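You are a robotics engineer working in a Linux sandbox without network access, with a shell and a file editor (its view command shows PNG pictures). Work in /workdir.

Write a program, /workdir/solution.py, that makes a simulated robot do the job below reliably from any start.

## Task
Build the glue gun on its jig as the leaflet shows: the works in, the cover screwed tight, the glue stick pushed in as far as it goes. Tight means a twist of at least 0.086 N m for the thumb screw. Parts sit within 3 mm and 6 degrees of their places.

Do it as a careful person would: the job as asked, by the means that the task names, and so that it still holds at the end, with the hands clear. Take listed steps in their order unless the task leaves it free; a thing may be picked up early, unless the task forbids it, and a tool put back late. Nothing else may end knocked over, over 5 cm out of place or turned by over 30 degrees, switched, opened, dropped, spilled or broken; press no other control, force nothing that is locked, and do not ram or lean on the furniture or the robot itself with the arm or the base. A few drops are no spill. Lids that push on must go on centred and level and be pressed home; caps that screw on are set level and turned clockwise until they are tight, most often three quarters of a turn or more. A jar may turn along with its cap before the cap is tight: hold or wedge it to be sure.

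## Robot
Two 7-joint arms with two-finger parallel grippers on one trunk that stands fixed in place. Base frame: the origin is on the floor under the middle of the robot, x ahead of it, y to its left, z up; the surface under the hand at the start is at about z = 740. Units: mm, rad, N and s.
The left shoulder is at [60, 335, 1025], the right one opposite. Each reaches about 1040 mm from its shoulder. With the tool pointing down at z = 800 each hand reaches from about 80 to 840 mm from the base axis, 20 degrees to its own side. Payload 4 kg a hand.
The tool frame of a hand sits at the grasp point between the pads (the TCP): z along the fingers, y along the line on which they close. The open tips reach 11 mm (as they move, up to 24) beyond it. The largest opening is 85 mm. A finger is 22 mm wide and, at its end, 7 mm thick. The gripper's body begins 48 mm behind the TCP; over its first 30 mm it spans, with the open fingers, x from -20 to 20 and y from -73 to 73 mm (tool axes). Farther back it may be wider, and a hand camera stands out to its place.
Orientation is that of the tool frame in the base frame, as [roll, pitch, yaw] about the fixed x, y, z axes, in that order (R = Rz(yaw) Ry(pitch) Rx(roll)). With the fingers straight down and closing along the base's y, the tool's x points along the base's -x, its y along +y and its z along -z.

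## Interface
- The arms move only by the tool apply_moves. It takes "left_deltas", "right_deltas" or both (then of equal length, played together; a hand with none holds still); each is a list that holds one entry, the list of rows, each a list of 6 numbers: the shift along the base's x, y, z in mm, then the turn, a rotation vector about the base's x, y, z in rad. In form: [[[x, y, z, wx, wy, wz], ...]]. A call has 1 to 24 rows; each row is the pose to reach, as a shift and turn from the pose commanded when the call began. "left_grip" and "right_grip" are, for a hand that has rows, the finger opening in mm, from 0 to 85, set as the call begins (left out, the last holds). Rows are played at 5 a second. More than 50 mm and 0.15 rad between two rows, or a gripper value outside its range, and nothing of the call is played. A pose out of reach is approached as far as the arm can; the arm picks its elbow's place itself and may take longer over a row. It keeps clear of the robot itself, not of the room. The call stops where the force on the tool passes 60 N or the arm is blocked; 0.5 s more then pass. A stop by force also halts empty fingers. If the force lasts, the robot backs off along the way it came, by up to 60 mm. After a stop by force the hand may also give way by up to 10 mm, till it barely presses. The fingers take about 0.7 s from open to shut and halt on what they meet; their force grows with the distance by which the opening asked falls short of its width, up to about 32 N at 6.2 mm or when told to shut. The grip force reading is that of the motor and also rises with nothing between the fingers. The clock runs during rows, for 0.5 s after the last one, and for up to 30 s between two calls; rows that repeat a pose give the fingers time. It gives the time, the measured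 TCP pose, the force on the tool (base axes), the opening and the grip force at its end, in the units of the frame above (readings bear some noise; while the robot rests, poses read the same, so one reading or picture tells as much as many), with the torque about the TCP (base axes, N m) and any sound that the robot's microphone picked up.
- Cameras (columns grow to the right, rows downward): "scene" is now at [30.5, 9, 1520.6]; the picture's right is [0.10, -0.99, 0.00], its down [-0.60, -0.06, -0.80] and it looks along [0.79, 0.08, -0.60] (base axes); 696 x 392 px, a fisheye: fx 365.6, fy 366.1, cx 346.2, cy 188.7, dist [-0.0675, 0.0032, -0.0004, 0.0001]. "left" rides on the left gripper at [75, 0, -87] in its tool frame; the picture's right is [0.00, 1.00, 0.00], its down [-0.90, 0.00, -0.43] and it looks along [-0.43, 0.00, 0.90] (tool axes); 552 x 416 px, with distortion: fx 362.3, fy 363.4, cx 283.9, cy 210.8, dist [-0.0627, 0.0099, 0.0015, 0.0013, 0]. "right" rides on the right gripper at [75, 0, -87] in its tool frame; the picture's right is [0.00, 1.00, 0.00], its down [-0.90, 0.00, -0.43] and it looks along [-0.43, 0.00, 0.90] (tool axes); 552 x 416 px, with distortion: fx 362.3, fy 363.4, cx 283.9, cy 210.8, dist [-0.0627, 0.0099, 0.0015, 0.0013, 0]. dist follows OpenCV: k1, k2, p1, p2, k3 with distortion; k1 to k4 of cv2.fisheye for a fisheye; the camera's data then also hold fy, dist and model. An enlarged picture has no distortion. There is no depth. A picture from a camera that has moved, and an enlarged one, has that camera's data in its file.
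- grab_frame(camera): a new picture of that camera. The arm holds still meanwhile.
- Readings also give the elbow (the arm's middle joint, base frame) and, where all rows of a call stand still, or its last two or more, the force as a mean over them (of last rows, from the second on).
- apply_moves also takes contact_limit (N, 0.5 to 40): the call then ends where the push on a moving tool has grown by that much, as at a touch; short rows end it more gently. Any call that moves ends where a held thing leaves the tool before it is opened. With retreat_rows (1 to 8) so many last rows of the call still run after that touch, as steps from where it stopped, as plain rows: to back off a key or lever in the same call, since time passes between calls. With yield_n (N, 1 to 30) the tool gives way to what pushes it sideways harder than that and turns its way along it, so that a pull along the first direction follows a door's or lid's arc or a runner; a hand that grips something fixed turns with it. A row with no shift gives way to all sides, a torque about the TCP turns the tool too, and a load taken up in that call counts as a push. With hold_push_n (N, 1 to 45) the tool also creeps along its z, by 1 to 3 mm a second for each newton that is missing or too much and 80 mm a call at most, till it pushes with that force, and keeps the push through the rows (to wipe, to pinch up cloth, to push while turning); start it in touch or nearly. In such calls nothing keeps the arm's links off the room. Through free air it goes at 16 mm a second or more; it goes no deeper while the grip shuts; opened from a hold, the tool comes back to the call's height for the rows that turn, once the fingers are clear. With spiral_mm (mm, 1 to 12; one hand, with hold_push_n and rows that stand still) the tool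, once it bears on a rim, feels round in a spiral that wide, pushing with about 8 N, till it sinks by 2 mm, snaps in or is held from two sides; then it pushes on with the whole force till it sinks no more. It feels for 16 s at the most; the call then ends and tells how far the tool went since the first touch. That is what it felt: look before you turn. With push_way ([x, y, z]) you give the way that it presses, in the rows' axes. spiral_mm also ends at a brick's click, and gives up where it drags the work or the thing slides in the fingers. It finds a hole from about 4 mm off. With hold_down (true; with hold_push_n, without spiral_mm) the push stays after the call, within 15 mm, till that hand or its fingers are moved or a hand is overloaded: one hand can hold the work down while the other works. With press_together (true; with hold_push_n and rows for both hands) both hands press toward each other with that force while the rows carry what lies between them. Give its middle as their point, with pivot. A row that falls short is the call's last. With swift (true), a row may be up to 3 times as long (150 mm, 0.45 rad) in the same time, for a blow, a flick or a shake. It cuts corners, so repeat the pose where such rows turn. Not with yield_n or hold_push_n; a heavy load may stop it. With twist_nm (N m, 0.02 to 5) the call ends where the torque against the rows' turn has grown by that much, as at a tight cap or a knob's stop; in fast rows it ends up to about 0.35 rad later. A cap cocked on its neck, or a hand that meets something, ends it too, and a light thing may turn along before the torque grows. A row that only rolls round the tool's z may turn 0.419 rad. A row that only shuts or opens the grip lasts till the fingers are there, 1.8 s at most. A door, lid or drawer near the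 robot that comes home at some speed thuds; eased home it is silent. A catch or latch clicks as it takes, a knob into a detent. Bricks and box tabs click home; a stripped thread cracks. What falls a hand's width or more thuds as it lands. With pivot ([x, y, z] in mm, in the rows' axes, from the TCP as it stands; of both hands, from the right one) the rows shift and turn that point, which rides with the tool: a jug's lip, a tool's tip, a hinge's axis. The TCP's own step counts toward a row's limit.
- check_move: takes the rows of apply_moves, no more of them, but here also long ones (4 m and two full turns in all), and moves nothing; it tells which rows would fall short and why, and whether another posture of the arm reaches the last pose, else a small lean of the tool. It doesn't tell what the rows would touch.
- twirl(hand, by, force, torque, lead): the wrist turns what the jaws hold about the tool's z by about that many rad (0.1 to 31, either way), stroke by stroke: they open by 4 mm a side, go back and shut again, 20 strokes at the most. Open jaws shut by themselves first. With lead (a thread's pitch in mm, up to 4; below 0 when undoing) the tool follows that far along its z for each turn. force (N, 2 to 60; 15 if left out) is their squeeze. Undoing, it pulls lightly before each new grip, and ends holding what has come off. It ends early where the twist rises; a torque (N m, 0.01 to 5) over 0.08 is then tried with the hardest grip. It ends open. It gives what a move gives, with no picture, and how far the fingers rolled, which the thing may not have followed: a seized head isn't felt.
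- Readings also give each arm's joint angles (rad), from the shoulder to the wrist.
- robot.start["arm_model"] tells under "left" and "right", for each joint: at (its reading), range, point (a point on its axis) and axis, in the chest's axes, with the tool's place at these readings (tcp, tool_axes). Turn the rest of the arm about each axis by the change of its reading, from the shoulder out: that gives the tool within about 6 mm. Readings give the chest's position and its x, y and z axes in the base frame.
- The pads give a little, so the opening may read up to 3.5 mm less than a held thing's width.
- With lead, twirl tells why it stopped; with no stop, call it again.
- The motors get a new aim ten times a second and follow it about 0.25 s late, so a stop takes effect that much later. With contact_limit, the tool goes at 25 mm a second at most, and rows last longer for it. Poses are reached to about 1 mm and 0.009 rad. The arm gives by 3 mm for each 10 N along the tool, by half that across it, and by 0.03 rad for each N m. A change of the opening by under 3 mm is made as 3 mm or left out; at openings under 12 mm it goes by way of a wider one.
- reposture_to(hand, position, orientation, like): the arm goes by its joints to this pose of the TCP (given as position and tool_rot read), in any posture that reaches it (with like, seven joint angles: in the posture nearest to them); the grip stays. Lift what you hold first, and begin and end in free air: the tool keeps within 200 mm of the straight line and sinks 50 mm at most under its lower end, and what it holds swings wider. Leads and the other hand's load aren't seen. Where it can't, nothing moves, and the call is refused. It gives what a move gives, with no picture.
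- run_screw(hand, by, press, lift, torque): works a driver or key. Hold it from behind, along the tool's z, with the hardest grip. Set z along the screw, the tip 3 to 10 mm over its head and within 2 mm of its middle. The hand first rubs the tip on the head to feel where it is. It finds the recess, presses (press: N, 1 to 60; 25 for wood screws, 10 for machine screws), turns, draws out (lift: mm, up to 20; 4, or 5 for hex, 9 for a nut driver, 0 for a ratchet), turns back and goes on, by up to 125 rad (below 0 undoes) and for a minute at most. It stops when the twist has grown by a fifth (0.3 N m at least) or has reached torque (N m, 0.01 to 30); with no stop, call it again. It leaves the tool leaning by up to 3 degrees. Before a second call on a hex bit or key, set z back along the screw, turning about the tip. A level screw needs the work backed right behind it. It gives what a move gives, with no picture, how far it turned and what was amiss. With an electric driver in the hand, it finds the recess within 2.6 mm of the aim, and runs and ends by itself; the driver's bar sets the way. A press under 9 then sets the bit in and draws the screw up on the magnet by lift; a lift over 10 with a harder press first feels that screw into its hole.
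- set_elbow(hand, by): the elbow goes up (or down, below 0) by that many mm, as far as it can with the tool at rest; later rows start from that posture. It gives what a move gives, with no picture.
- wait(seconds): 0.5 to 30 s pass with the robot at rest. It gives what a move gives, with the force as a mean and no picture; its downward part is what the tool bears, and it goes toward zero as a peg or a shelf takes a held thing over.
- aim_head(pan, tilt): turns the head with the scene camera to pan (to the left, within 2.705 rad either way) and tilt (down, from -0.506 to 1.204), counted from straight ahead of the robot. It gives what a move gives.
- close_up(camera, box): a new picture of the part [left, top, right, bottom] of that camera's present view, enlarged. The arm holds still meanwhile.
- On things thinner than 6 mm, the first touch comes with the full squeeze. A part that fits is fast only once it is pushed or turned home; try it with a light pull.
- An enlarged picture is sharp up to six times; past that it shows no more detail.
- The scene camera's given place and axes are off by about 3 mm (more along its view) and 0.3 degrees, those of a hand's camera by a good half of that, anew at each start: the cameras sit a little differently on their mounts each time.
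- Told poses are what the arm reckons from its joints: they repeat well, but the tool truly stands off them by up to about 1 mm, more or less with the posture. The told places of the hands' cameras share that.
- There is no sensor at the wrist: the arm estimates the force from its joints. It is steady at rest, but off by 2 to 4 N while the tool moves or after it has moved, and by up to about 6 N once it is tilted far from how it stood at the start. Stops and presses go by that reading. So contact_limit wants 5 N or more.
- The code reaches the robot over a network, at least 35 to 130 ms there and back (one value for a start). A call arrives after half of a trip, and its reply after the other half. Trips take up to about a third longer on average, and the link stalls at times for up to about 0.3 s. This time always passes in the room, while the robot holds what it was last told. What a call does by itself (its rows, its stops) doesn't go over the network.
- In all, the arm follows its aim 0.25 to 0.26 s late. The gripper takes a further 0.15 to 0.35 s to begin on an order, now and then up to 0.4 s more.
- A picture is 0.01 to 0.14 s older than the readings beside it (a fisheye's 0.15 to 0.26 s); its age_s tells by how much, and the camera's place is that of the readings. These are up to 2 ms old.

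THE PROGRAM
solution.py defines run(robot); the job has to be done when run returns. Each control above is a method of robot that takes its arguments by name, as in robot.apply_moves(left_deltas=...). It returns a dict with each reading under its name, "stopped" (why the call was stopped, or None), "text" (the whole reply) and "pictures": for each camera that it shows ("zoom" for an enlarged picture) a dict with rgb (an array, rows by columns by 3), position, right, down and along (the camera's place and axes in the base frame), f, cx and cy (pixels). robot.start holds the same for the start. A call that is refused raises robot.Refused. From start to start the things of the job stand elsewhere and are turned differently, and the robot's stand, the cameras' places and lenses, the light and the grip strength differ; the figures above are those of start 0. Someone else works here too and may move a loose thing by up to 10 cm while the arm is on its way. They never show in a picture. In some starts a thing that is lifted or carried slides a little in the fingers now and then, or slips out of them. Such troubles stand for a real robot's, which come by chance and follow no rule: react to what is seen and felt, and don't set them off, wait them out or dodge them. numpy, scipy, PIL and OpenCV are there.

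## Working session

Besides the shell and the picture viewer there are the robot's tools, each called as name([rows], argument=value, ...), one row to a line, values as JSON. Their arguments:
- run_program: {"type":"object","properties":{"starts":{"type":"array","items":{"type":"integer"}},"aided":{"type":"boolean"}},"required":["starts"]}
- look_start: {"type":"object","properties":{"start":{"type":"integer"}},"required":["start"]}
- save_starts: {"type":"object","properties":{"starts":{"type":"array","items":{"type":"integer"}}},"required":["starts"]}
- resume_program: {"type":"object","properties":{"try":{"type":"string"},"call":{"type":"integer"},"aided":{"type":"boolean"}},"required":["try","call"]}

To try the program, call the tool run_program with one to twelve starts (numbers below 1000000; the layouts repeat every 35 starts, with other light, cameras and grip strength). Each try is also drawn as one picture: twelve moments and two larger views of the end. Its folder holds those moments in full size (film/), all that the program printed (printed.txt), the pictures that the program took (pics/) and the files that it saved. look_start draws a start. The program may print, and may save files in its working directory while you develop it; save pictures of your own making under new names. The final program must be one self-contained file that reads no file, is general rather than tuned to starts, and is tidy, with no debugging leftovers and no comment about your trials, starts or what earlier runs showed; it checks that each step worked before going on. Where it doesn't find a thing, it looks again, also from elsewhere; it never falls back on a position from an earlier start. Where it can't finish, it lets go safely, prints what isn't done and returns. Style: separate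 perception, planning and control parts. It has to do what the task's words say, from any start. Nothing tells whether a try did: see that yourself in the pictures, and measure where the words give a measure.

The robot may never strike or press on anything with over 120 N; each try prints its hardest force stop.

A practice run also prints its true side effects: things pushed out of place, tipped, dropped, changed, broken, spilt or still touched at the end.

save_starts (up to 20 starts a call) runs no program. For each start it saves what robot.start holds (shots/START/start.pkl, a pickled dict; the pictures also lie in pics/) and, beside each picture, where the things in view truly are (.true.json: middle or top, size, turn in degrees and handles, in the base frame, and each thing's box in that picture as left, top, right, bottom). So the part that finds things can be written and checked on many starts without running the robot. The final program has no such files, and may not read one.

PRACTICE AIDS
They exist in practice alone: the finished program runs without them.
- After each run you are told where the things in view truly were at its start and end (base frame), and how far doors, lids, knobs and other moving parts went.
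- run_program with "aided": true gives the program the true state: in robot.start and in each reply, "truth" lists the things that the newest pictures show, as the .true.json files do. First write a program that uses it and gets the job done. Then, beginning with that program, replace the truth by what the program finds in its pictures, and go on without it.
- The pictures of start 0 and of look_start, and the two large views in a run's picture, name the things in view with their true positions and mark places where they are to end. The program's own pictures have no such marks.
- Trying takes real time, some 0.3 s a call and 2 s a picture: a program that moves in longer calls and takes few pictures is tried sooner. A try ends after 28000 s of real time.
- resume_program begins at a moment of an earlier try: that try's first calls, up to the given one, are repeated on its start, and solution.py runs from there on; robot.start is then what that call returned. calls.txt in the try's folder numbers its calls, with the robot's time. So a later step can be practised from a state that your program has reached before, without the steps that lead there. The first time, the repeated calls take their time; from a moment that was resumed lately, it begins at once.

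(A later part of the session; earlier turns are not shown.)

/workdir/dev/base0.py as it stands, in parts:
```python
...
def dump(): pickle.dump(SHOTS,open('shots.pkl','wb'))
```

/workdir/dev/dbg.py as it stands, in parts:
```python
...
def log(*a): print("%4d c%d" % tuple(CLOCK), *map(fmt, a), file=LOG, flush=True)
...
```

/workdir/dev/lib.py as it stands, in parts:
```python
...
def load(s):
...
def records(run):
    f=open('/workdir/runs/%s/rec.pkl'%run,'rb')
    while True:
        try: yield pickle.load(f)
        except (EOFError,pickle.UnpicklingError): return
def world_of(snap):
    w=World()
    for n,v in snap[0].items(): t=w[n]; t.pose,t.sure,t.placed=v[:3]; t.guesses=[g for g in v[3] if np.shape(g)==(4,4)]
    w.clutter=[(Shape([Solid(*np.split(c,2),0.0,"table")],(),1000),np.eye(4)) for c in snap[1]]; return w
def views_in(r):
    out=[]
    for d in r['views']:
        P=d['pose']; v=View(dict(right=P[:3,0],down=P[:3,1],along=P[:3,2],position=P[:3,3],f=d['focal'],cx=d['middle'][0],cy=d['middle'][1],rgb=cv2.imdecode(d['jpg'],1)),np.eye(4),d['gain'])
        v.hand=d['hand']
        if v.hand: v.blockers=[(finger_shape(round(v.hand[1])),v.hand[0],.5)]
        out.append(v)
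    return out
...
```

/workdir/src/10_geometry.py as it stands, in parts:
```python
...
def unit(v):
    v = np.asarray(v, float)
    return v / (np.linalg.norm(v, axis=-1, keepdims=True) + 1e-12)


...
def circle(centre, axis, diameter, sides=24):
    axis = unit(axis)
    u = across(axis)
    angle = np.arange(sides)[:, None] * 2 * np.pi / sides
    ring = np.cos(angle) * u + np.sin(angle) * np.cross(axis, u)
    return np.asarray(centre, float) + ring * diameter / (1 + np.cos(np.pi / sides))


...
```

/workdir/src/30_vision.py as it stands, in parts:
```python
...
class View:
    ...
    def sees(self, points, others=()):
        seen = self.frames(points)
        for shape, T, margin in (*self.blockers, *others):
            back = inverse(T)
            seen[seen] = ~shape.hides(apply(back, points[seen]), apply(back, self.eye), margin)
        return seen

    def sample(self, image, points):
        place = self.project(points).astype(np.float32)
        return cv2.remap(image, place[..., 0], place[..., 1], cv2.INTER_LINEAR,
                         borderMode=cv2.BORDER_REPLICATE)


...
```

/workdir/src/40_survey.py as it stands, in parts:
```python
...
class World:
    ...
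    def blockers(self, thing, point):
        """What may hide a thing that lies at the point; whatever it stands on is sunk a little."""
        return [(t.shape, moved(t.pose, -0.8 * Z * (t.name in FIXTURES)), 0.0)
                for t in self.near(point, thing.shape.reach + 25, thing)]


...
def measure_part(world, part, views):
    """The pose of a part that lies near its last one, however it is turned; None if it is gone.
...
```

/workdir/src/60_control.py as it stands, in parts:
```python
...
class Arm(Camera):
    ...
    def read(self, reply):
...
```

View /workdir/tmp/a.png

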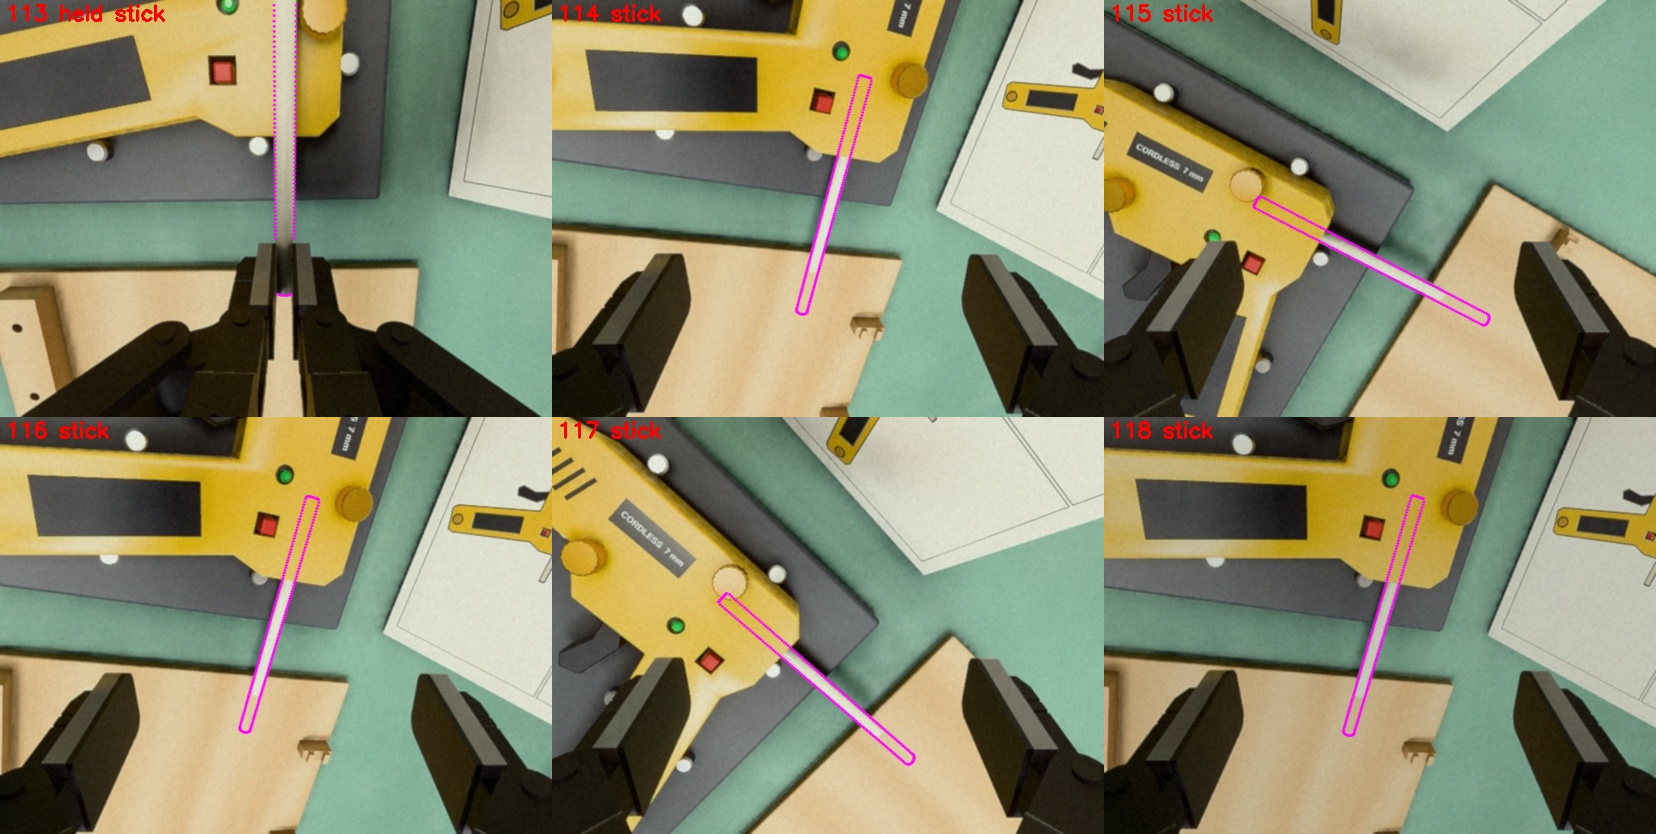

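```bash
cd /workdir && cat runs/053_start80/printed.txt | head -20; for d in runs/053_start{70,73,74,75,77,83,89,91,106} runs/052_start{46,52,53}; do echo $d; awk '/== the glue stick/{f=1} f' $d/log.txt | grep -E " at \[|thread|drive|error stick|!" | grep -v measure | cut -c1-120 | head -14; done
```

```text
Stopped: the stick is nowhere to be seen. Not done: the glue stick, the last check of the trigger
t 3853 calls 1992 real 5948 cpu 1040 MB 421
runs/053_start70
2150 c1136  thread
2151 c1137     at [231.3  -1.   33.5] F [ 0.6 -0.3 -2.1] 
2155 c1138     at [176.9   0.2  34. ] F [ 0.5 -6.   0.6] 
2155 c1138  drive
2156 c1139     at [176.8   0.2  33.9] F [ 0.6 -6.   0.7] 
2164 c1141     at [100.4   0.2  33.1] F [ 0.3 -1.3 -1.1] stop
2166 c1142     at [100.3  -0.3  32.9] F [ 0.7 -2.9 -1.4] stop
2168 c1143     at [100.   -0.2  33.1] F [ 0.3 -1.9 -1.4] stop
2169 c1144     at [100.4  -0.9  33.3] F [ 1.8 -1.8 -2.6] 
2173 c1146     at [99.8 -0.6 70.6] F [ 1.1  1.1 -1.4] 
2188 c1153   error stick ([ 0.7 -0.  -0.1] [ 0.  0. -2.]) 
2206 c1160     at [ -4.1 -79.8  31.8] F [ 2.  -0.3 -1.7] 
2207 c1161     at [  3.2 -80.1  31.8] F [ 0.3  0.2 -1.4] 
2209 c1162     at [  3.3 -80.4  69.4] F [ 2.5  0.4 -0.1] 
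runs/053_start73
1347 c644  thread
1348 c645     at [229.1  -0.   33.3] F [-0.7 -0.5  0.2] 
1352 c646     at [175.3   1.2  33.5] F [ 0.3 -7.5  1.1] 
1352 c646  drive
1353 c647     at [175.2   1.1  33.3] F [ 0.3 -7.4  1.2] 
1361 c649     at [96.5  1.3 32.9] F [-0.8 -2.5  0.7] stop
1363 c650     at [96.5  1.2 33.2] F [ 0.2 -1.4 -0.3] stop
1366 c651     at [96.3  1.1 33. ] F [ 1.  -2.5  0.5] stop
1367 c652     at [96.4  1.  32.5] F [ 1.5 -3.3 -0.7] 
1371 c654     at [95.   0.5 70. ] F [-1.3 -0.5  0.1] 
1385 c661   error stick ([-0.2 -0.  -0.1] [-0.   0.   0.1]) 
runs/053_start74
1479 c720  thread
1480 c721     at [229.    0.3  33.4] F [ 0.5  0.2 -1.2] 
1484 c722     at [174.    0.8  33.5] F [ 1.7 -6.8 -0.1] 
1484 c722  drive
1485 c723     at [173.6   1.2  33.5] F [ 1.1 -6.4 -0.1] 
1493 c725     at [95.9  1.2 32.1] F [-0.2 -1.9 -0.9] stop
1495 c726     at [95.8  1.  32.9] F [ 0.5 -1.7 -1.9] stop
1498 c727     at [95.3  0.9 32.4] F [-0.4 -2.2 -1.4] stop
1499 c728     at [95.5  0.5 32.7] F [ 0.5 -2.4 -3.3] 
1502 c730     at [94.8  0.5 70.1] F [-0.3  0.7 -2.7] 
1523 c738   error stick ([ 0.2 -0.  -0.5] [ 0.   0.1 -1.2]) 
1543 c745     at [ -1.6 -81.8  33.5] F [ 0.3 -0.1  0. ] 
1545 c746     at [  1.9 -81.1  33.7] F [ 0.  -0.4 -0.5] 
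1547 c747     at [  2.6 -81.1  70.6] F [ 0.7  1.5 -0.7] 
runs/053_start75
1524 c707  thread
1525 c708     at [228.4  -1.6  29.8] F [ 1.4  0.3 -0.3] 
1530 c709     at [174.6  -0.8  30.1] F [-0.5 -7.9  2.2] 
1530 c709  drive
1531 c710     at [174.5  -0.9  30. ] F [-0.5 -7.7  2.2] 
1538 c712     at [97.  -0.8 28.8] F [ 3.  -1.6 -0.8] stop
1540 c713     at [97.1 -1.1 29.1] F [ 1.5 -1.5 -1.2] stop
1543 c714     at [96.5 -0.8 28.9] F [ 1.  -2.2 -3.3] stop
1544 c715     at [96.7 -0.9 29.2] F [ 1.4 -2.8 -2.7] 
1548 c717     at [96.1 -1.  66.6] F [ 0.2 -1.4 -0.1] 
1568 c725   error stick ([ 0.9 -0.  -0.4] [ 0.   0.1 -1.9]) 
1590 c732     at [ -2.8 -80.9  33.4] F [ 0.5 -0.5  0.5] 
1592 c733     at [  2.8 -79.8  33.6] F [0.3 0.3 0.8] 
1594 c734     at [  3.  -80.5  71. ] F [-0.5  0.6 -0.3] 
runs/053_start77
1441 c682  thread
1442 c683     at [228.7  -1.4  30.4] F [1.9 0.1 0. ] 
1447 c684     at [175.4  -0.9  30.1] F [ 1.1 -6.6  0.4] 
1447 c684  drive
1448 c685     at [175.3  -0.9  30. ] F [ 1.2 -6.5  0.5] 
1456 c687     at [95.7 -1.  28.9] F [-0.2  1.9 -0.4] stop
1457 c688     at [95.  -0.7 30.3] F [ 3.5 -0.9 -0.9] stop
1458 c689     at [95.  -1.1 30.7] F [ 4.9 -1.7 -1.3] 
1462 c691     at [94.6 -1.1 67.4] F [ 0.5  1.9 -0.7] 
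1482 c699   error stick ([-0.  -0.1 -0.5] [ 0.   0.1 -2.2]) 
1504 c706     at [ -2.1 -82.9  33.6] F [0.6 1.  0.4] 
1505 c707     at [  3.1 -82.4  33.7] F [ 0.1  2.8 -0.9] 
1507 c708     at [  2.6 -82.1  71.7] F [2.3 0.7 0. ] 
runs/053_start83
1423 c663  thread
1424 c664     at [228.3  -0.7  34.4] F [-2.1 -0.4 -2.3] 
1428 c665     at [183.1   0.1  34.5] F [-1.2 -1.6 -2.4] stop
1430 c666     at [175.1   0.5  34.6] F [-0.1 -8.3 -0.1] 
1430 c666  drive
1431 c667     at [175.    0.5  34.7] F [-0.2 -8.2 -0.2] 
1439 c669     at [95.9 -0.1 34. ] F [ 0.8 -3.4 -4.8] stop
1440 c670     at [96.  -0.1 34.2] F [ 0.9 -3.5 -3.5] stop
1443 c671     at [95.6  0.2 33.5] F [ 1.1 -2.7 -2.8] stop
1444 c672     at [95.8 -0.  33.8] F [ 2.3 -3.1 -3.8] 
1448 c674     at [94.8 -0.1 69.9] F [-1.2 -0.4 -2.6] 
1468 c682   error stick ([ 0.7 -0.  -0.1] [ 0.   0.  -1.6]) 
runs/053_start89
1637 c728  thread
1638 c729     at [228.4  -0.8  33.6] F [-1.6 -0.9 -0.3] 
1643 c730     at [172.9  -0.4  33.8] F [-0.7 -6.9 -0.2] 
1643 c730  drive
1644 c731     at [172.7  -0.4  33.7] F [-0.5 -6.9  0. ] 
1652 c733     at [97.7 -0.3 33.1] F [ 0.  -1.6 -1.6] stop
1654 c734     at [97.3 -0.2 33. ] F [ 0.2 -1.7 -1.8] stop
1657 c735     at [97.  -0.2 33.1] F [-0.2 -2.2 -1.7] stop
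1658 c736     at [97.2 -0.2 32.8] F [-0.5 -3.  -1.5] 
1661 c738     at [95.9  0.6 70.4] F [-2.1 -0.1 -1.1] 
1677 c745   error stick ([ 0.2 -0.  -0.2] [ 0.   0.  -1.3]) 
1698 c752     at [ -4.4 -81.2  33.7] F [-1.3 -0.1  0.1] 
1700 c753     at [  2.  -81.   32.9] F [-0.8  0.3 -0.5] 
1701 c754     at [  3.  -81.5  70.8] F [-2.4 -1.3 -2.2] 
runs/053_start91
1557 c730  thread
1558 c731     at [232.1  -0.9  33.8] F [-1.5 -0.1 -1.7] 
1563 c732     at [178.1   0.6  34. ] F [-0.3 -5.3 -0.6] 
1563 c732  drive
1564 c733     at [178.1   0.6  33.9] F [-0.2 -5.  -0.6] 
1571 c735     at [99.7  1.3 32.4] F [-3.  -1.7  0.6] stop
1573 c736     at [99.5  1.  32.3] F [-2.1 -0.9 -0.9] stop
1576 c737     at [99.2  1.7 32.3] F [-1.9 -1.7 -1.6] stop
1577 c738     at [99.5  0.9 32.1] F [-0.6 -1.7 -1.5] 
1581 c740     at [98.7  2.4 68.9] F [-0.2 -1.1 -3.6] 
1598 c747   error stick ([ 0.1  0.  -0.6] [ 0.   0.1 -0.9]) 
1618 c755     at [ -5.4 -80.8  35.2] F [ 0.3  0.2 -1.1] 
1620 c756     at [  2.  -80.5  35.2] F [-0.9 -0.5 -1.5] 
1622 c757     at [  2.7 -81.5  72.1] F [-0.2 -0.4 -2.1] 
runs/053_start106
1664 c816  thread
1665 c817     at [228.8  -1.3  34.9] F [-2.4  2.1 -0.7] 
1668 c818     at [196.5  -1.7  34.8] F [-1.5  1.3 -2.4] stop
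1671 c819     at [176.4  -1.3  35.4] F [-0.2 -7.7 -1.2] 
1671 c819  drive
1672 c820     at [176.3  -1.5  35.3] F [-0.3 -7.7 -1.1] 
1680 c822     at [97.  -1.  34.1] F [-1.8 -2.  -3.2] stop
1682 c823     at [97.2 -1.  33.9] F [-0.6 -2.5 -3.9] stop
1684 c824     at [96.8 -0.7 33.7] F [-1.2 -1.6 -3.4] stop
1685 c825     at [97.  -0.8 33.9] F [-1.1 -2.8 -4.1] 
1689 c827     at [96.3 -1.  71.1] F [-2.  -0.2 -0.8] 
1702 c834   error stick ([ 0.  -1.3 -1. ] [-0.  -0.  -0.8]) 
1722 c841     at [ -4.5 -78.9  31. ] F [-0.8  1.8 -2. ] 
1724 c842     at [  2.4 -78.3  31.5] F [-0.2 -0.3 -1.6] 
runs/052_start46
1877 c826  thread
1878 c827     at [228.   -1.3  33.6] F [-1.8  1.1  1. ] 
1882 c828     at [197.9  -0.8  33.6] F [-0.9  2.1  0.7] stop
1883 c829     at [197.3  -0.3  34.1] F [-0.3  0.5  1.4] stop
1887 c830     at [169.8   0.3  33.3] F [-0.2 -8.8  1.9] 
1887 c830  drive
1888 c831     at [169.5  -0.1  33.3] F [ 0.4 -8.9  1.7] 
1895 c833     at [96.5  0.1 32.4] F [ 1.  -1.   0.6] stop
1897 c834     at [96.4  0.1 32.8] F [-0.2  0.  -0.9] stop
1899 c835     at [96.3 -0.1 32.4] F [ 0.4 -0.4 -1. ] stop
1900 c836     at [97.3 -1.1 32.9] F [ 0.9  2.6 -1.2] 
1904 c838     at [98.3 -0.5 69.4] F [ 0.5  0.5 -0.3] 
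1925 c846   error stick ([ 0.6 -0.  -0. ] [ 0.   0.  -1.6]) 
1945 c853     at [ -3.7 -80.9  31.1] F [0.5 1.2 1.3] 
runs/052_start52
1771 c783  thread
1772 c784     at [228.2  -0.1  33.9] F [0.1 1.5 0.3] 
1777 c785     at [173.3   0.9  34. ] F [ 1.2 -5.1  0.5] 
1777 c785  drive
1778 c786     at [173.2   0.9  33.8] F [ 1.3 -5.   0.6] 
1785 c788     at [97.1  1.1 32.8] F [ 0.1 -1.2 -1.6] stop
1787 c789     at [97.   0.7 33.1] F [ 2.1 -2.  -2.4] stop
1790 c790     at [97.1  1.  33.3] F [ 2.  -1.6 -2. ] stop
1791 c791     at [97.3  0.6 33. ] F [ 2.8 -1.2 -3.2] 
1795 c793     at [96.8  0.7 69.9] F [-1.2  0.3  0.2] 
1815 c801   error stick ([ 1.  -0.  -0.4] [ 0.   0.1 -1.6]) 
runs/052_start53
1457 c664  thread
1459 c665     at [229.    0.9  32.2] F [-0.5 -1.3  1.8] 
1464 c666     at [175.2   1.6  32.2] F [-1.2 -9.1  4. ] 
1464 c666  drive
1465 c667     at [175.2   1.6  32.1] F [-1.2 -9.   4. ] 
1473 c669     at [96.8  0.9 31. ] F [-0.7 -2.9  0.5] stop
1475 c670     at [96.8  0.1 31.2] F [-0.8 -3.   0.6] stop
1478 c671     at [96.3  0.9 31.5] F [-0.7 -3.   1.1] stop
1479 c672     at [96.6 -0.2 31.1] F [-0.3 -3.6  0.6] 
1482 c674     at [95.3 -0.2 69.5] F [-1.5 -0.9  0.6] 
1503 c682   error stick ([ 1.  -0.1 -0.4] [ 0.   0.1 -1.8]) 
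1525 c689     at [ -4.1 -81.5  31.3] F [-0.9 -1.3  1.6] 
1526 c690     at [  2.1 -80.5  32. ] F [-2.  -0.3  1.1] 
1528 c691     at [  2.8 -80.1  69.1] F [ 0.1 -1.3  0.3] 
```

```bash
cd /workdir && ls -d runs/*_start10 runs/*_start45; for d in runs/04*_start10; do echo $d; awk '/== the glue stick/{f=1} f' $d/log.txt | cut -c1-150 | head -50; done
```

```text
runs/041_start10
runs/042_start10
runs/043_start10
runs/044_start10
runs/041_start10
1492 c763 == the glue stick
1504 c768   measure stick ok (0.80 0.88 False) at [ 798.7 -225.   763.2] moved [ 3.3 -1.5 -4.3] up (0.00 -0.00 1.00) (n121 n122)
1504 c768  plan stick (right 7 final 4.92 17 9) 1.0s
1518 c774  pick ((0.78 99.85) (0.46 0.09)) width 6.90 
1525 c777   held ((0.79 77.97) (0.80 80.00)) [ 0.7  0.2  0.2 -0.   0.2  0.1] n123
1525 c777   anchor cover (0.75 128.90) [ 0.1 -1.3 -0.5] rise 0.32 
1540 c782    feel again 2 True [-0.8 -1.8  0.4]
1542 c783   bear down left [ 0.1 -0.1 -0.1  0.2 -0.2  0. ] F [-10.2   0.6  24.8] tilt 0.09
1542 c783  thread
1543 c784     at [233.   -0.7  36.3] F [ 1.1 -1.7  1.8] 
1546 c785    ! apply_moves stopped in row 15 (right hand): the held thing left the tool; the commanded pose is now the measured one ()
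1546 c785     at [190.6  -1.   36.5] F [ 1.8 -4.4  3.4] stop
1556 c788  LAY DOWN 0.00
1564 c794   measure stick NOTFOUND (0.71 0.05 False) at [737.7 -96.7 755.5] moved [0. 0. 0.] up (0.00 -0.00 1.00) (n124 n125)
1571 c799 find_large right board ([ 688. -224.  753.] [ 688. -224.  752.] [ 688. -224.  752.])
1571 c802 find_large left board ([680. 261. 748.] [681. 262. 748.] [681. 262. 748.])
1571 c804 find_large leaflet ([917. 125. 872.] [922. 129. 872.])
1571 c825 find_parts ((stick [ 717. -119.  785.] (249 51)))
1588 c829   measure stick ok (0.71 0.83 False) at [ 738.6 -130.8  760.7] moved [ 21.1 -12.2 -24.5] up (0.06 0.00 1.00) (n126 n127)
1588 c829   error stick ([77.8  0.2 -6.2] [ 0.   3.6 -0.3]) 
1588 c829  plan stick (right 7 final 4.32 13 10) 0.7s
1603 c835  pick ((0.79 155.01) (0.60 0.16)) width 6.90 
1605 c836    ! apply_moves stopped in row 6 (right hand): the held thing left the tool; the commanded pose is now the measured one ()
1605 c836   TRAVEL SHORT right [ 0.2 -0.1  0.8 -0.1 -0.2  0.2] goal [ 738.7 -102.1  823.7] [ 707.7 -111.1   78.1   15.6] roll -100.78
1605 c836  LAY DOWN 0.00
1614 c842   anchor cover (0.69 584.59) [0.4 4.5 1.6] rise -0.34 
1614 c842   measure stick ok (0.48 0.56 False) at [741.8 -63.4 784.4] moved [  2.3 -29.2  -0.8] up (-0.00 0.00 1.00) (n128 n129)
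1614 c842   error stick ([14.9 -0.1 17.5] [ 0.  -0.   1.4]) 
1614 c842  plan stick (right 7 final 6.10 17 17) 0.8s
1627 c847  pick ((0.76 86.12) (1.43 1.39)) width 6.90 
1629 c849   held ((0.72 63.68) (0.73 66.33)) [ 0.1 -0.4  0.  -0.   0.  -0.3] n130
1629 c849   anchor cover (0.22 -13.23) [0. 0. 0.] rise 0.00 n131
1643 c854    feel again 2 True [-0.2 -1.1 -0.4]
1645 c855   bear down left [ 0.   0.1 -0.1 -0.2 -0.2 -0.1] F [-10.8   2.2  24.7] tilt 0.15
1645 c855  thread
1646 c856     at [226.2  -6.1  36.3] F [ 0.4 -4.7  3.1] 
1650 c857     at [191.   -4.2  36.9] F [ 0.8 -3.7  2.2] stop
1653 c858     at [188.   -3.9  36.3] F [ 1.4 -4.6  1.4] stop
1656 c859     at [166.2  -0.2  36.6] F [  0.7 -20.6   2.5] 
1656 c859  drive
1657 c860     at [165.7  -0.3  36.6] F [  0.8 -20.4   2.4] 
1659 c861     at [158.1   0.9  37.3] F [ 0.1 -3.4  0.3] stop
1662 c862     at [146.4   2.6  37.3] F [ 0.5 -5.2  1. ] stop
1665 c863     at [140.3   5.5  39.2] F [-1.5 -6.1  2.8] stop
1675 c865    ! apply_moves stopped in row 18 (right hand): the arm was blocked; the commanded pose is now the measured one ()
1675 c865     at [107.   31.6  57.3] F [-1.6 -3.6  1.7] stop
1679 c866     at [123.8   3.5  37.9] F [ 0.5 -5.   0.8] stop
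1683 c867     at [124.7   1.9  35.5] F [-0.2 -5.1  0.8] stop
1687 c868     at [124.8   2.5  34.1] F [-0.9 -5.6  1.4] stop
1687 c868    feel again 5 True [-0.9 -5.6  1.4]
runs/042_start10
1379 c687 == the glue stick
1392 c692   measure stick ok (0.74 0.88 True) at [ 798.7 -225.   764. ] moved [ 4.3 -1.4 -3.5] up (0.01 0.00 1.00) (n108 n109)
1392 c692  plan stick (right 7 final 5.35 17 9) 0.8s
1407 c698  pick ((0.80 100.00) (0.29 0.03)) width 6.90 
1414 c701   held ((0.82 83.13) (0.83 83.33)) [ 0.5  0.2  0.2 -0.   0.1 -0. ] n110
1414 c701   anchor cover (0.76 128.47) [ 0.3 -1.4 -0.6] rise -0.13 
1428 c706    feel again 2 True [ 0.5 -0.7  0.6]
1430 c707   bear down left [ 0.   0.  -0.1  0.  -0.1  0. ] F [-10.    2.2  25.4] tilt 12.03
1430 c707  thread
1431 c708     at [236.3  -1.   35.3] F [ 0.9 -2.1  2.9] 
1436 c709     at [182.1   0.2  34.2] F [ 1.4 -7.6  2.2] 
1436 c709  drive
1437 c710     at [181.9   0.2  34.1] F [ 1.4 -7.6  2.4] 
1445 c712     at [101.7  -0.1  33.7] F [ 1.1 -3.   1.3] stop
1447 c713     at [101.6  -0.2  34.2] F [ 0.7 -4.5  0. ] stop
1447 c713    feel again 3 True [ 0.7 -4.5  0. ]
1448 c714     at [102.   -0.8  34.5] F [ 1.4 -4.6 -1. ] 
1451 c716     at [101.2   0.1  72.2] F [ 1.4 -2.8  1.4] 
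1467 c723   anchor cover (0.68 381.24) [-0.2  2.4  1.3] rise -0.33 
1467 c723   measure stick ok (0.82 1.08 False) at [740.7  -8.  766.7] moved [-0.2 -3.3  1.6] up (-0.00 0.00 1.00) (n111 n112)
1467 c723   error stick ([ 0.3 -0.  -0.2] [ 0.   0.1 -2.4]) 
1467 c723 == the last check of the trigger
1475 c727   anchor cover (0.52 167.75) [-0.1 -0.2  0. ] rise 0.04 
1475 c727   measure trigger ok (0.41 1.13 False) at [687.1  25.3 764.1] moved [-0.4  2.6 -0.5] up (-0.02 0.05 1.00) (n113 n114)
1475 c727   error trigger ([-0.1  0.  -0.6] [ 3.   0.7 -7.2]) 
1475 c727  plan lever (right 15 final 3.63 3 3) 0.2s
1475 c727  swing
1483 c730     at [ -5.1 -82.1  35. ] F [ 1.  -2.3  3.7] 
1485 c731     at [  2.4 -81.6  36. ] F [ 0.3 -3.3  0.2] 
1486 c732     at [  2.5 -81.4  72.9] F [ 1.2 -3.6  1.9] 
1493 c736   anchor cover (0.61 259.51) [-0.2  0.2 -0.1] rise -0.17 
1493 c736   measure trigger ok (0.46 1.06 False) at [687.5  22.7 764.4] moved [ 0.6 -2.9  0.2] up (-0.01 0.05 1.00) (n115 n116)
1493 c736   error trigger ([-0.   0.1 -0.3] [2.9 0.9 0.3]) 
1499 c737 == end
runs/043_start10
runs/044_start10ls: cannot access 'runs/*_start45': No such file or directory
```

```bash
cd /workdir && cat tmp/ed1.py | head -20; cat dev/q27.py; rm -rf old/src_053; cp -r src old/src_053; ls runs | sed 's/_.*//' | uniq -c | tail -20; sed -n '/^class Mark/,$p' src/10_geometry.py | head -150
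```

```text
import re
def sub(path, old, new, count=1):
    s = open(path).read()
    assert s.count(old) >= 1, (path, old)
    assert count != 1 or s.count(old) == 1, (path, old, s.count(old))
    open(path, "w").write(s.replace(old, new))
def cut(path, start, end, new=""):
    s = open(path).read(); i = s.index(start); j = s.index(end, i + 1) if end else len(s)
    open(path, "w").write(s[:i] + new + s[j:])
exec(open('/workdir/dev/lib.py').read())
from multiprocessing import Pool
import re
cv2.setNumThreads(1)
pat=sys.argv[1]
def one(run):
    out=[]; L=open('/workdir/runs/%s/log.txt'%run).read().split('\n'); n=0
    for r in records(run):
        if r['what']=='part':
            old=[l for l in L if ' c%d '%r['call'] in l and 'measure' in l][0]; m=re.search(r'(ok|NOTFOUND) \((.*?)\) at \[(.*?)\]',old)
            if float(m[2].split()[0])>0.62 and m[1]=='ok': continue
            W=world_of(r['world']); x=W[r['name']]; n+=1
            t=time.time(); T=measure_part(W,x,views_in(r)); c=None if T is None else apply(T,x.shape.centre)
            same=(T is None)==(m[1]!='ok') and (T is None or np.abs(c-np.array(m[3].split(),float)).max()<0.7)
            g=inverse(W['housing'].pose)
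            if not same or T is None: out.append('%s c%d %s old %s (%s) %s | new %s %s %s %.0fs %s'%(run[4:],r['call'],x.name,m[1],m[2],apply(g,np.array(m[3].split(),float)).round(1),np.round(x.quality,2),None if T is None else apply(g,c).round(1),None if T is None else T[2,:3].round(2),time.time()-t,old.split()[-2:]))
    return '\n'.join(out+['%s %s'%(run,n)])
with Pool(2) as p: print(*[x for x in p.map(one,[os.path.basename(d) for d in sorted(glob.glob('/workdir/runs/'+pat))],1) if x],sep='\n')
      3 030
     12 031
      4 032
      1 033
      1 034
      1 035
      1 036
      6 037
      8 038
     12 039
      8 040
     12 041
     12 042
      1 043
      1 044
     12 045
      4 050
      2 051
     12 052
     12 053
class Mark:
    """A closed line on a face: the rim of a hole or the border of a label."""

    def __init__(self, outline, normal):
        self.outline, self.normal = np.asarray(outline, float), unit(normal)


def hole(centre, normal, diameter):
    return Mark(circle(centre, normal, diameter), normal)


class Shape:
    """Solids and marks, with the points on their edges that a picture can show."""

    def __init__(self, solids, marks=(), spacing=1.5):
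        self.solids, self.marks = list(solids), list(marks)
        rows = []
        for k, s in enumerate(self.solids):
            count = len(s.edges)
            rows.append(np.c_[s.corners[s.edges[:, 0]], s.corners[s.edges[:, 1]],
                              s.normals[s.faces[:, 0]], s.normals[s.faces[:, 1]],
                              np.full(count, s.radius), np.full(count, k)])
        for m in self.marks:
            count = len(m.outline)
            rows.append(np.c_[m.outline, np.roll(m.outline, -1, 0), np.tile(m.normal, (count, 2)),
                              np.zeros(count), np.full(count, -1)])
        rows = np.vstack(rows)
        self.start, self.span = rows[:, :3], rows[:, 3:6] - rows[:, :3]
        self.left, self.right = rows[:, 6:9], rows[:, 9:12]
        self.radius, self.owner = rows[:, 12], rows[:, 13].astype(int)
        self.sharp = ((self.left * self.right).sum(1) < 0.85) | (self.owner < 0)
        counts = np.maximum(1, np.round(np.linalg.norm(self.span, axis=1) / spacing)).astype(int)
        self.lengths = np.linalg.norm(self.span, axis=1) / counts
        self.edge = np.repeat(np.arange(len(rows)), counts)
        self.fraction = np.concatenate([(np.arange(c) + 0.5) / c for c in counts])
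        self.corners = np.vstack([s.corners for s in self.solids])
        self.radii = np.concatenate([np.full(len(s.corners), s.radius) for s in self.solids])
        self._drop_seams()
        self.centre = (self.points.min(0) + self.points.max(0)) / 2
        self.reach = np.linalg.norm(self.points - self.centre, axis=1).max()

    def _drop_seams(self):
        """Leave out the edges that lie in or on another solid of the same colour."""
        edge = self.edge
        points = (self.start[edge] + self.span[edge] * self.fraction[:, None]
                  + unit(self.left[edge] + self.right[edge]) * self.radius[edge, None])
        colours = np.array([s.colour for s in self.solids] + [""])[self.owner[edge]]
        buried = np.zeros(len(edge), bool)
        for k, s in enumerate(self.solids):
            buried |= ((self.owner[edge] != k) & (colours == s.colour)
                       & (s.distance(points) < 0.05 + 0.4 * self.radius[edge]))
        self.edge, self.fraction = edge[~buried], self.fraction[~buried]
        self.points = points[~buried]

    @cached_property
    def areas(self):
        """The mean area that each of the colours takes up in a picture."""
        corners = {}
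        for s in self.solids:
            corners.setdefault(s.colour, []).extend(s.corners)
        return {colour: ConvexHull(points).area / 4 for colour, points in corners.items()}

    def bottom(self, T):
        return (apply(T, self.corners)[:, 2] - self.radii).min()

    def base(self, T):
        """The lowest height of the main body, which comes first among the solids."""
        return apply(T, self.solids[0].corners)[:, 2].min() - self.solids[0].radius

    def hides(self, points, eye, margin=0.0, owner=None):
        hidden = np.zeros(len(points), bool)
        rays = unit(points - eye)
        for k, s in enumerate(self.solids):
            offset = s.centre - eye
            near = offset @ offset - (rays @ offset) ** 2 < (s.reach + max(margin, 0)) ** 2
            near &= ~hidden if owner is None else ~hidden & (owner != k)
            if near.any():
                hidden[near] = s.hides(points[near], eye, margin)
        return hidden

    def edge_points(self, eye, edge, fraction):
        """Points on the rounded edges as seen from the eye, their outward sides and kinds."""
        core = self.start[edge] + self.span[edge] * fraction[:, None]
        left, right, ray = self.left[edge], self.right[edge], unit(eye - core)
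        facing_left, facing_right = (left * ray).sum(1), (right * ray).sum(1)
        outline = (facing_left > 0) != (facing_right > 0)
        crease = (np.minimum(facing_left, facing_right) > 0.12) & self.sharp[edge]
        middle, side = unit(left + right), unit(np.cross(self.span[edge], ray))
        side *= np.where((side * middle).sum(1) < 0, -1, 1)[:, None]
        points = core + self.radius[edge, None] * np.where(outline[:, None], side, middle)
        return points, side, outline, crease

    def contour(self, eye, keep=None):
        """Indices, points, outward sides and outline flags of the edge points in sight."""
        points, side, outline, crease = self.edge_points(eye, self.edge, self.fraction)
        index = np.flatnonzero((outline | crease) & (True if keep is None else keep(points)))
        owner = self.owner[self.edge[index]]
        lifted = points[index] + 0.15 * unit(eye - points[index])
        index = index[~self.hides(lifted, eye, 0.02, owner)]
        return index, points[index], side[index], outline[index]
```

```bash
cd /workdir && cat > dev/q40.py <<'E'
exec(open('/workdir/dev/lib.py').read())
from multiprocessing import Pool
cv2.setNumThreads(1)
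def one(run):
    out=[]; n={}
    for r in records(run):
        if r['what']=='part' and r['name'] in ('sleeve','guide','carriage'):
            n[r['name']]=n.get(r['name'],0)+1
            if n[r['name']]>5: continue
            try:
                W=world_of(r['world']); x=W[r['name']]; T=measure_part(W,x,views_in(r))
            except Exception as e: print(run,e); continue
            if T is not None: out.append(dict(r,run=run,T=T))
    return out
runs=[os.path.basename(os.path.dirname(d)) for p in ('041','042','045','052','053') for d in sorted(glob.glob('/workdir/runs/%s_*/rec.pkl'%p))]
with Pool(2) as p: D=sum(p.map(one,runs,1),[])
pickle.dump(D,open('/workdir/data/bored.pkl','wb')); print(len(D))
E
OMP_NUM_THREADS=1 timeout 560 python dev/q40.py; nproc
```

```text
567
2
```

```bash
cd /workdir && cat > dev/q41.py <<'E'
exec(open('/workdir/dev/lib.py').read())
D=pickle.load(open('/workdir/data/bored.pkl','rb'))
F=[]
for r in D:
    W=world_of(r['world']); x=W[r['name']]; T=r['T']; others=W.blockers(x,T[:3,3])
    half=x.shape.corners.max(0)+1.5
    for vi,v in enumerate(views_in(r)):
        for k in range(3):
            n=T[:3,k]*np.sign((v.eye-T[:3,3])@T[:3,k]); c=T[:3,3]+n*half[k]; cos=unit(v.eye-c)@n
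            if cos<0.1: continue
            u=T[:3,(k+1)%3]; w=T[:3,(k+2)%3]
            if abs(u[2])>abs(w[2]): u,w=w,u
            w=w*np.sign(w[2]+1e-9)
            t=np.linspace(-8,8,49); P=c+t[None,:,None]*u-t[:,None,None]*w
            im=v.sample(v.light,P); seen=v.sees(P.reshape(-1,3),others).reshape(49,49)
            F.append(dict(run=r['run'],call=r['call'],name=r['name'],k=k,cos=cos,im=im,seen=seen,vi=vi))
pickle.dump(F,open('/workdir/data/faces.pkl','wb'))
rng=np.random.default_rng(0); rows=[]
for name in ('sleeve','guide','carriage'):
    for bored in (1,0):
        S=[f for f in F if f['name']==name and (f['k']==0)==bored and (bored or f['cos']<0.75)]; S=sorted([S[i] for i in rng.permutation(len(S))[:84]],key=lambda f:f['cos'])
        tiles=[]
        for f in S:
            im=(np.clip(f['im']/np.percentile(f['im'][f['seen']].max(-1) if f['seen'].any() else 1,80)*.6,0,1)**(1/2.2)*255).astype(np.uint8); im[~f['seen']]=(0,60,160)
            im=np.pad(im,((2,2),(2,2),(0,0))); cv2.putText(im,'%d'%(f['cos']*100),(2,10),0,.3,(0,255,0),1); tiles.append(im)
        rows+=[np.hstack(tiles[i:i+28]) for i in (0,28,56)]
cv2.imwrite('/workdir/tmp/a.png',np.vstack(rows)[...,::-1])
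E
OMP_NUM_THREADS=1 python dev/q41.py
```

```text
(no output)
```

View /workdir/tmp/a.png

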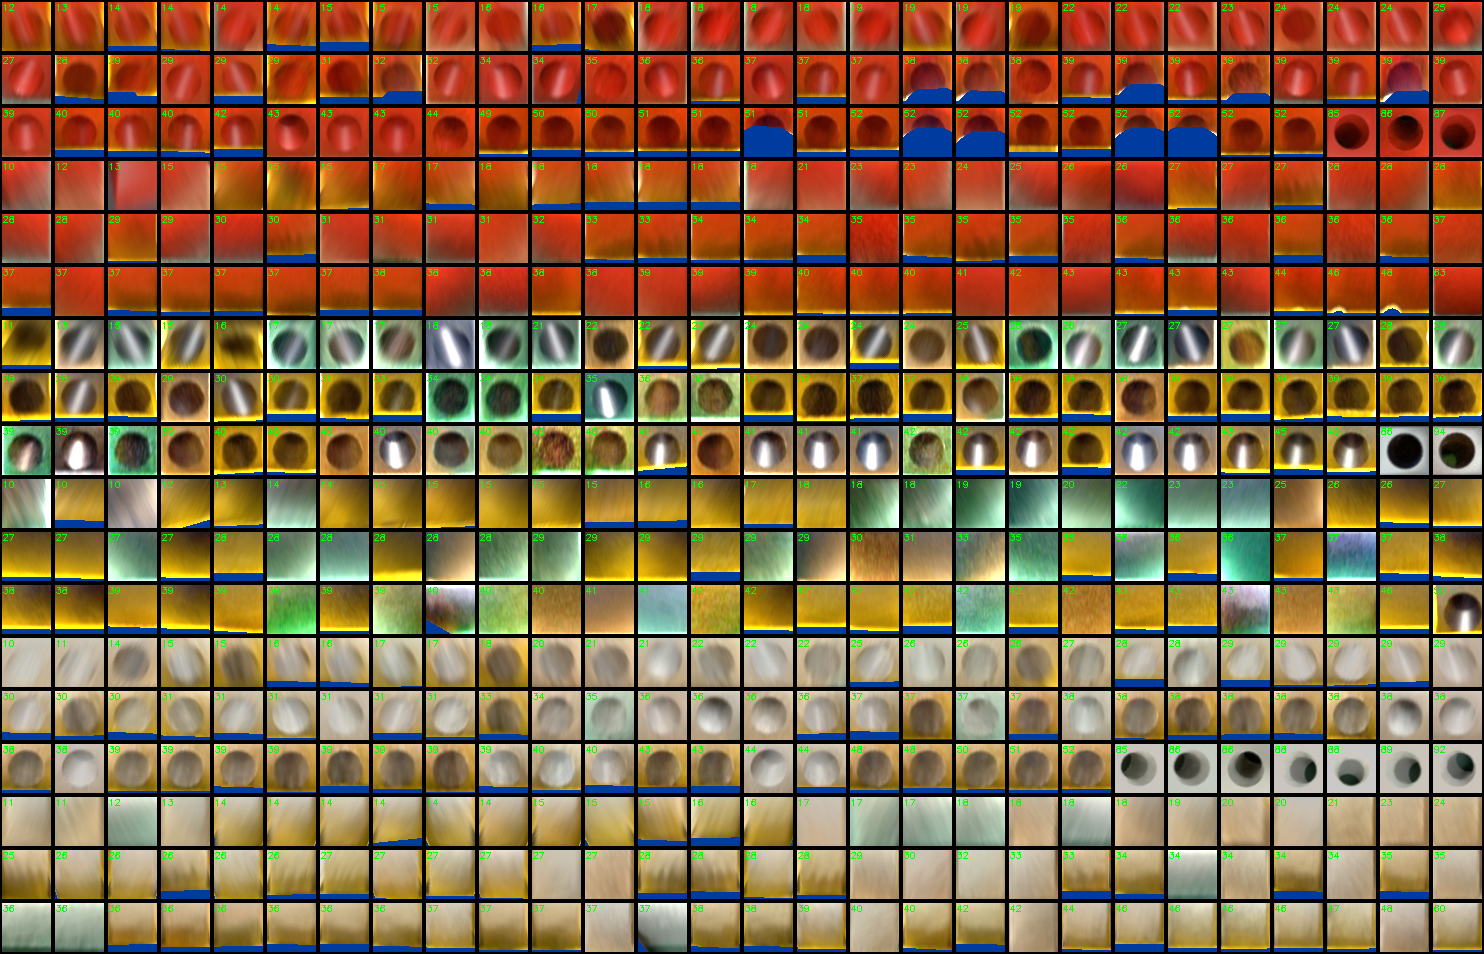

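```bash
cd /workdir && cat > dev/q42.py <<'E'
exec(open('/workdir/dev/lib.py').read())
F=pickle.load(open('/workdir/data/faces.pkl','rb'))
t=np.linspace(-8,8,49); x,y=np.meshgrid(t,-t); R=np.hypot(x,y)
def feat(f):
    m=f['seen']&(R<7.6)&(R>4)&(abs(x)<7)&(y>-3)
    if m.sum()<300: return None
    L=np.log(f['im'][m]+0.004); a,b=x[m]/6,y[m]/6; d=expit((6-R[m])/0.3)
    S=np.c_[a*0+1,a,b,b*b,a*b]; 
    r0=L-S@np.linalg.lstsq(S,L,rcond=None)[0]; S2=np.c_[S,d,d*a,d*b]; r1=L-S2@np.linalg.lstsq(S2,L,rcond=None)[0]
    return np.sqrt(((r0-r1)**2).mean()), 1-(r1**2).mean()/(r0**2).mean()
def feat2(f):
    # change along level lines: radial gradient energy at rim
    L=cv2.GaussianBlur(np.log(f['im']+0.004),(0,0),1.5); gy,gx=np.gradient(L,axis=(0,1)); gy=-gy
    m=cv2.erode(f['seen'].astype(np.uint8),np.ones((5,5)))>0; m&=(abs(R-6)<0.6)&(y>-2.5)
    if m.sum()<80: return None
    rad=np.linalg.norm(gx*(x/(R+1e-9))[...,None]+gy*(y/(R+1e-9))[...,None],axis=2)[m]; tan=np.linalg.norm(gy*(x/(R+1e-9))[...,None]-gx*(y/(R+1e-9))[...,None],axis=2)[m]
    return 3*np.median(rad-tan), np.mean((rad**2-tan**2)/(rad**2+tan**2+0.005**2))
for fe in (feat,feat2):
  for f in F: f['f']=fe(f)
  for name in ('sleeve','guide','carriage'):
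    for lo,hi in ((.1,.2),(.2,.3),(.3,.6),(.6,1)):
        s='%-9s %.1f '%(name,lo)
        for j in (0,1):
          for bored in (1,0):
            v=np.array([f['f'][j] for f in F if f['f'] and f['name']==name and (f['k']==0)==bored and lo<f['cos']<=hi and f['run']!='053_start85'])
            s+=' %s%4d %s'%('PB'[bored],len(v),np.percentile(v,[0,5,50] if bored else [50,95,100]).round(2) if len(v) else '')
          s+=' |'
        print(s)
E
OMP_NUM_THREADS=1 python dev/q42.py
```

```text
sleeve    0.1  B  55 [0.12 0.22 0.3 ] P  43 [0.05 0.1  0.44] | B  55 [0.27 0.48 0.82] P  43 [0.4  0.62 0.67] |
sleeve    0.2  B  48 [0.12 0.15 0.26] P  63 [0.04 0.06 0.08] | B  48 [0.16 0.24 0.7 ] P  63 [0.31 0.65 0.78] |
sleeve    0.3  B 157 [0.13 0.18 0.29] P 164 [0.02 0.05 0.06] | B 157 [0.17 0.56 0.83] P 164 [0.18 0.57 0.62] |
sleeve    0.6  B  36 [0.47 0.51 0.65] P 337 [0.03 0.08 0.6 ] | B  36 [0.58 0.67 0.78] P 337 [0.48 0.87 0.89] |
guide     0.1  B  30 [0.21 0.27 0.37] P  58 [0.04 0.06 0.12] | B  30 [0.17 0.26 0.74] P  58 [0.36 0.6  0.67] |
guide     0.2  B  72 [0.14 0.24 0.36] P  70 [0.02 0.06 0.09] | B  72 [0.26 0.29 0.57] P  70 [0.16 0.69 0.73] |
guide     0.3  B 168 [0.01 0.12 0.37] P 155 [0.02 0.04 0.17] | B 168 [0.03 0.45 0.89] P 155 [0.14 0.29 0.55] |
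guide     0.6  B  16 [0.53 0.55 0.85] P 370 [0.04 0.1  0.19] | B  16 [0.9  0.91 0.94] P 370 [0.47 0.86 0.89] |
carriage  0.1  B  36 [0.03 0.04 0.17] P  51 [0.04 0.09 0.14] | B  36 [0.14 0.17 0.58] P  51 [0.46 0.69 0.79] |
carriage  0.2  B  49 [0.06 0.08 0.15] P  70 [0.04 0.07 0.1 ] | B  49 [0.21 0.36 0.66] P  70 [0.36 0.52 0.66] |
carriage  0.3  B 171 [0.07 0.14 0.38] P 118 [0.03 0.06 0.07] | B 171 [0.34 0.68 0.86] P 118 [0.31 0.58 0.76] |
carriage  0.6  B  10 [0.19 0.36 0.86] P 341 [0.   0.02 0.05] | B  10 [0.45 0.55 0.73] P 341 [0.11 0.56 0.71] |
sleeve    0.1  B  55 [0.09 0.12 0.42] P  43 [-0.    0.03  0.04] | B  55 [0.36 0.42 0.69] P  43 [0.02 0.24 0.33] |
sleeve    0.2  B  48 [0.21 0.24 0.47] P  63 [-0.    0.03  0.07] | B  48 [0.38 0.49 0.81] P  63 [-0.05  0.16  0.26] |
sleeve    0.3  B 157 [0.26 0.31 0.56] P 164 [-0.01  0.02  0.04] | B 157 [0.54 0.77 0.92] P 164 [-0.08  0.13  0.34] |
sleeve    0.6  B  36 [0.67 0.78 1.15] P 337 [0.01 0.11 0.38] | B  36 [0.73 0.9  0.98] P 337 [0.14 0.76 0.88] |
guide     0.1  B  30 [0.06 0.2  0.54] P  58 [-0.02  0.02  0.05] | B  30 [0.02 0.28 0.68] P  58 [-0.08  0.11  0.16] |
guide     0.2  B  72 [0.09 0.36 0.71] P  70 [-0.03  0.    0.02] | B  72 [0.37 0.48 0.69] P  70 [-0.19 -0.01  0.06] |
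guide     0.3  B 168 [-0.02  0.25  0.74] P 155 [-0.01  0.03  0.22] | B 168 [-0.19  0.69  0.95] P 155 [-0.05  0.2   0.64] |
guide     0.6  B  16 [1.27 1.33 1.85] P 370 [0.   0.1  0.18] | B  16 [0.97 0.98 0.99] P 370 [0.03 0.66 0.89] |
carriage  0.1  B  36 [0.01 0.02 0.19] P  51 [0.04 0.09 0.1 ] | B  36 [0.12 0.19 0.56] P  51 [0.2  0.37 0.58] |
carriage  0.2  B  49 [0.04 0.07 0.2 ] P  70 [0.01 0.06 0.08] | B  49 [0.32 0.4  0.71] P  70 [0.04 0.37 0.49] |
carriage  0.3  B 171 [0.07 0.19 0.6 ] P 118 [-0.02  0.05  0.08] | B 171 [0.42 0.7  0.86] P 118 [-0.1   0.33  0.47] |
carriage  0.6  B  10 [0.05 0.13 0.72] P 341 [0.   0.01 0.03] | B  10 [0.84 0.84 0.96] P 341 [0.15 0.32 0.41] |
```

```bash
cd /workdir && cat > dev/q43.py <<'E'
exec(open('/workdir/dev/lib.py').read())
D=pickle.load(open('/workdir/data/bored.pkl','rb'))
def rim(view,centre,normal,others):
    rings=np.array([circle(centre,normal,d,24) for d in (10.2,13.8)])
    seen=view.sees(rings[1],others)&((rings[1]-centre)[:,2]>-4)
    L=np.log(view.sample(view.light,rings)+0.004)
    across=np.linalg.norm(L[0]-L[1],axis=1); along=np.linalg.norm(L[1]-np.roll(L[1],1,0),axis=1)
    return np.median(across[seen])-np.median(along[seen]) if seen.sum()>7 else None
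F=[]
for r in D:
    W=world_of(r['world']); x=W[r['name']]; T=r['T']; others=W.blockers(x,T[:3,3])
    half=x.shape.corners.max(0)+1.5
    for vi,v in enumerate(views_in(r)):
        for k in range(3):
            n=T[:3,k]*np.sign((v.eye-T[:3,3])@T[:3,k]); c=T[:3,3]+n*half[k]; cos=unit(v.eye-c)@n
            if cos>0.1: F.append(dict(run=r['run'],call=r['call'],name=r['name'],k=k,cos=cos,f=rim(v,c,n,others),up=n[2]))
for name in ('sleeve','guide','carriage'):
    for lo,hi in ((.1,.2),(.2,.3),(.3,.6),(.6,1)):
        s='%-9s %.1f '%(name,lo)
        for bored in (1,0):
            v=np.array([f['f'] for f in F if f['f'] and f['name']==name and (f['k']==0)==bored and lo<f['cos']<=hi and f['run']!='053_start85'])
            s+=' %s%4d %s'%('PB'[bored],len(v),np.percentile(v,[0,2,5,50] if bored else [50,95,98,100]).round(2) if len(v) else '')
        print(s)
for f in F:
    if f['f'] is not None and f['cos']>.2 and ((f['k']==0 and f['f']<.1) or (f['k'] and f['f']>.3)): print(f['run'],f['call'],f['name'],f['k'],'%.2f %.2f'%(f['cos'],f['f']))
E
OMP_NUM_THREADS=1 python dev/q43.py; grep -n "def circle" -A8 src/10_geometry.py
```

```text
sleeve    0.1  B  55 [0.2  0.22 0.31 0.82] P  43 [-0.02  0.06  0.07  0.07]
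sleeve    0.2  B  48 [0.43 0.44 0.48 0.93] P  63 [-0.02  0.05  0.07  0.08]
sleeve    0.3  B 157 [0.51 0.55 0.58 1.02] P 164 [-0.02  0.04  0.05  0.09]
sleeve    0.6  B  36 [1.27 1.48 1.62 2.58] P 337 [0.01 0.19 0.23 1.16]
guide     0.1  B  30 [0.19 0.28 0.36 1.1 ] P  58 [-0.04  0.06  0.06  0.09]
guide     0.2  B  72 [0.2  0.67 0.75 1.32] P  70 [-0.05  0.01  0.03  0.04]
guide     0.3  B 168 [-0.    0.3   0.38  1.4 ] P 155 [-0.02  0.04  0.06  0.65]
guide     0.6  B  16 [2.26 2.29 2.34 3.33] P 370 [-0.    0.19  0.22  0.32]
carriage  0.1  B  36 [0.07 0.07 0.08 0.42] P  51 [0.02 0.11 0.13 0.16]
carriage  0.2  B  49 [0.06 0.1  0.13 0.4 ] P  70 [-0.01  0.09  0.11  0.14]
carriage  0.3  B 171 [0.13 0.32 0.41 1.02] P 118 [-0.03  0.09  0.12  0.16]
carriage  0.6  B  10 [0.47 0.5  0.53 1.27] P 341 [-0.    0.01  0.02  0.05]
041_start4 118 guide 0 0.47 -0.00
041_start4 118 guide 2 0.38 0.39
042_start10 128 carriage 0 0.22 0.10
042_start54 385 guide 2 0.88 0.32
045_start43 148 carriage 0 0.22 0.06
045_start46 128 sleeve 2 0.98 1.16
045_start46 128 sleeve 2 0.97 1.01
053_start70 117 guide 1 0.50 0.65
053_start70 117 guide 0 0.40 0.04
053_start85 54 sleeve 0 0.39 -0.04
053_start85 54 sleeve 1 0.44 1.16
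053_start85 107 sleeve 1 0.47 1.46
053_start85 107 sleeve 0 0.38 -0.00
053_start85 400 sleeve 1 0.31 1.47
149:def circle(centre, axis, diameter, sides=24):
150-    axis = unit(axis)
151-    u = across(axis)
152-    angle = np.arange(sides)[:, None] * 2 * np.pi / sides
153-    ring = np.cos(angle) * u + np.sin(angle) * np.cross(axis, u)
154-    return np.asarray(centre, float) + ring * diameter / (1 + np.cos(np.pi / sides))
155-
156-
157-def rod(start, end, diameter, colour, radius=0.0, end_diameter=None, sides=24):
```

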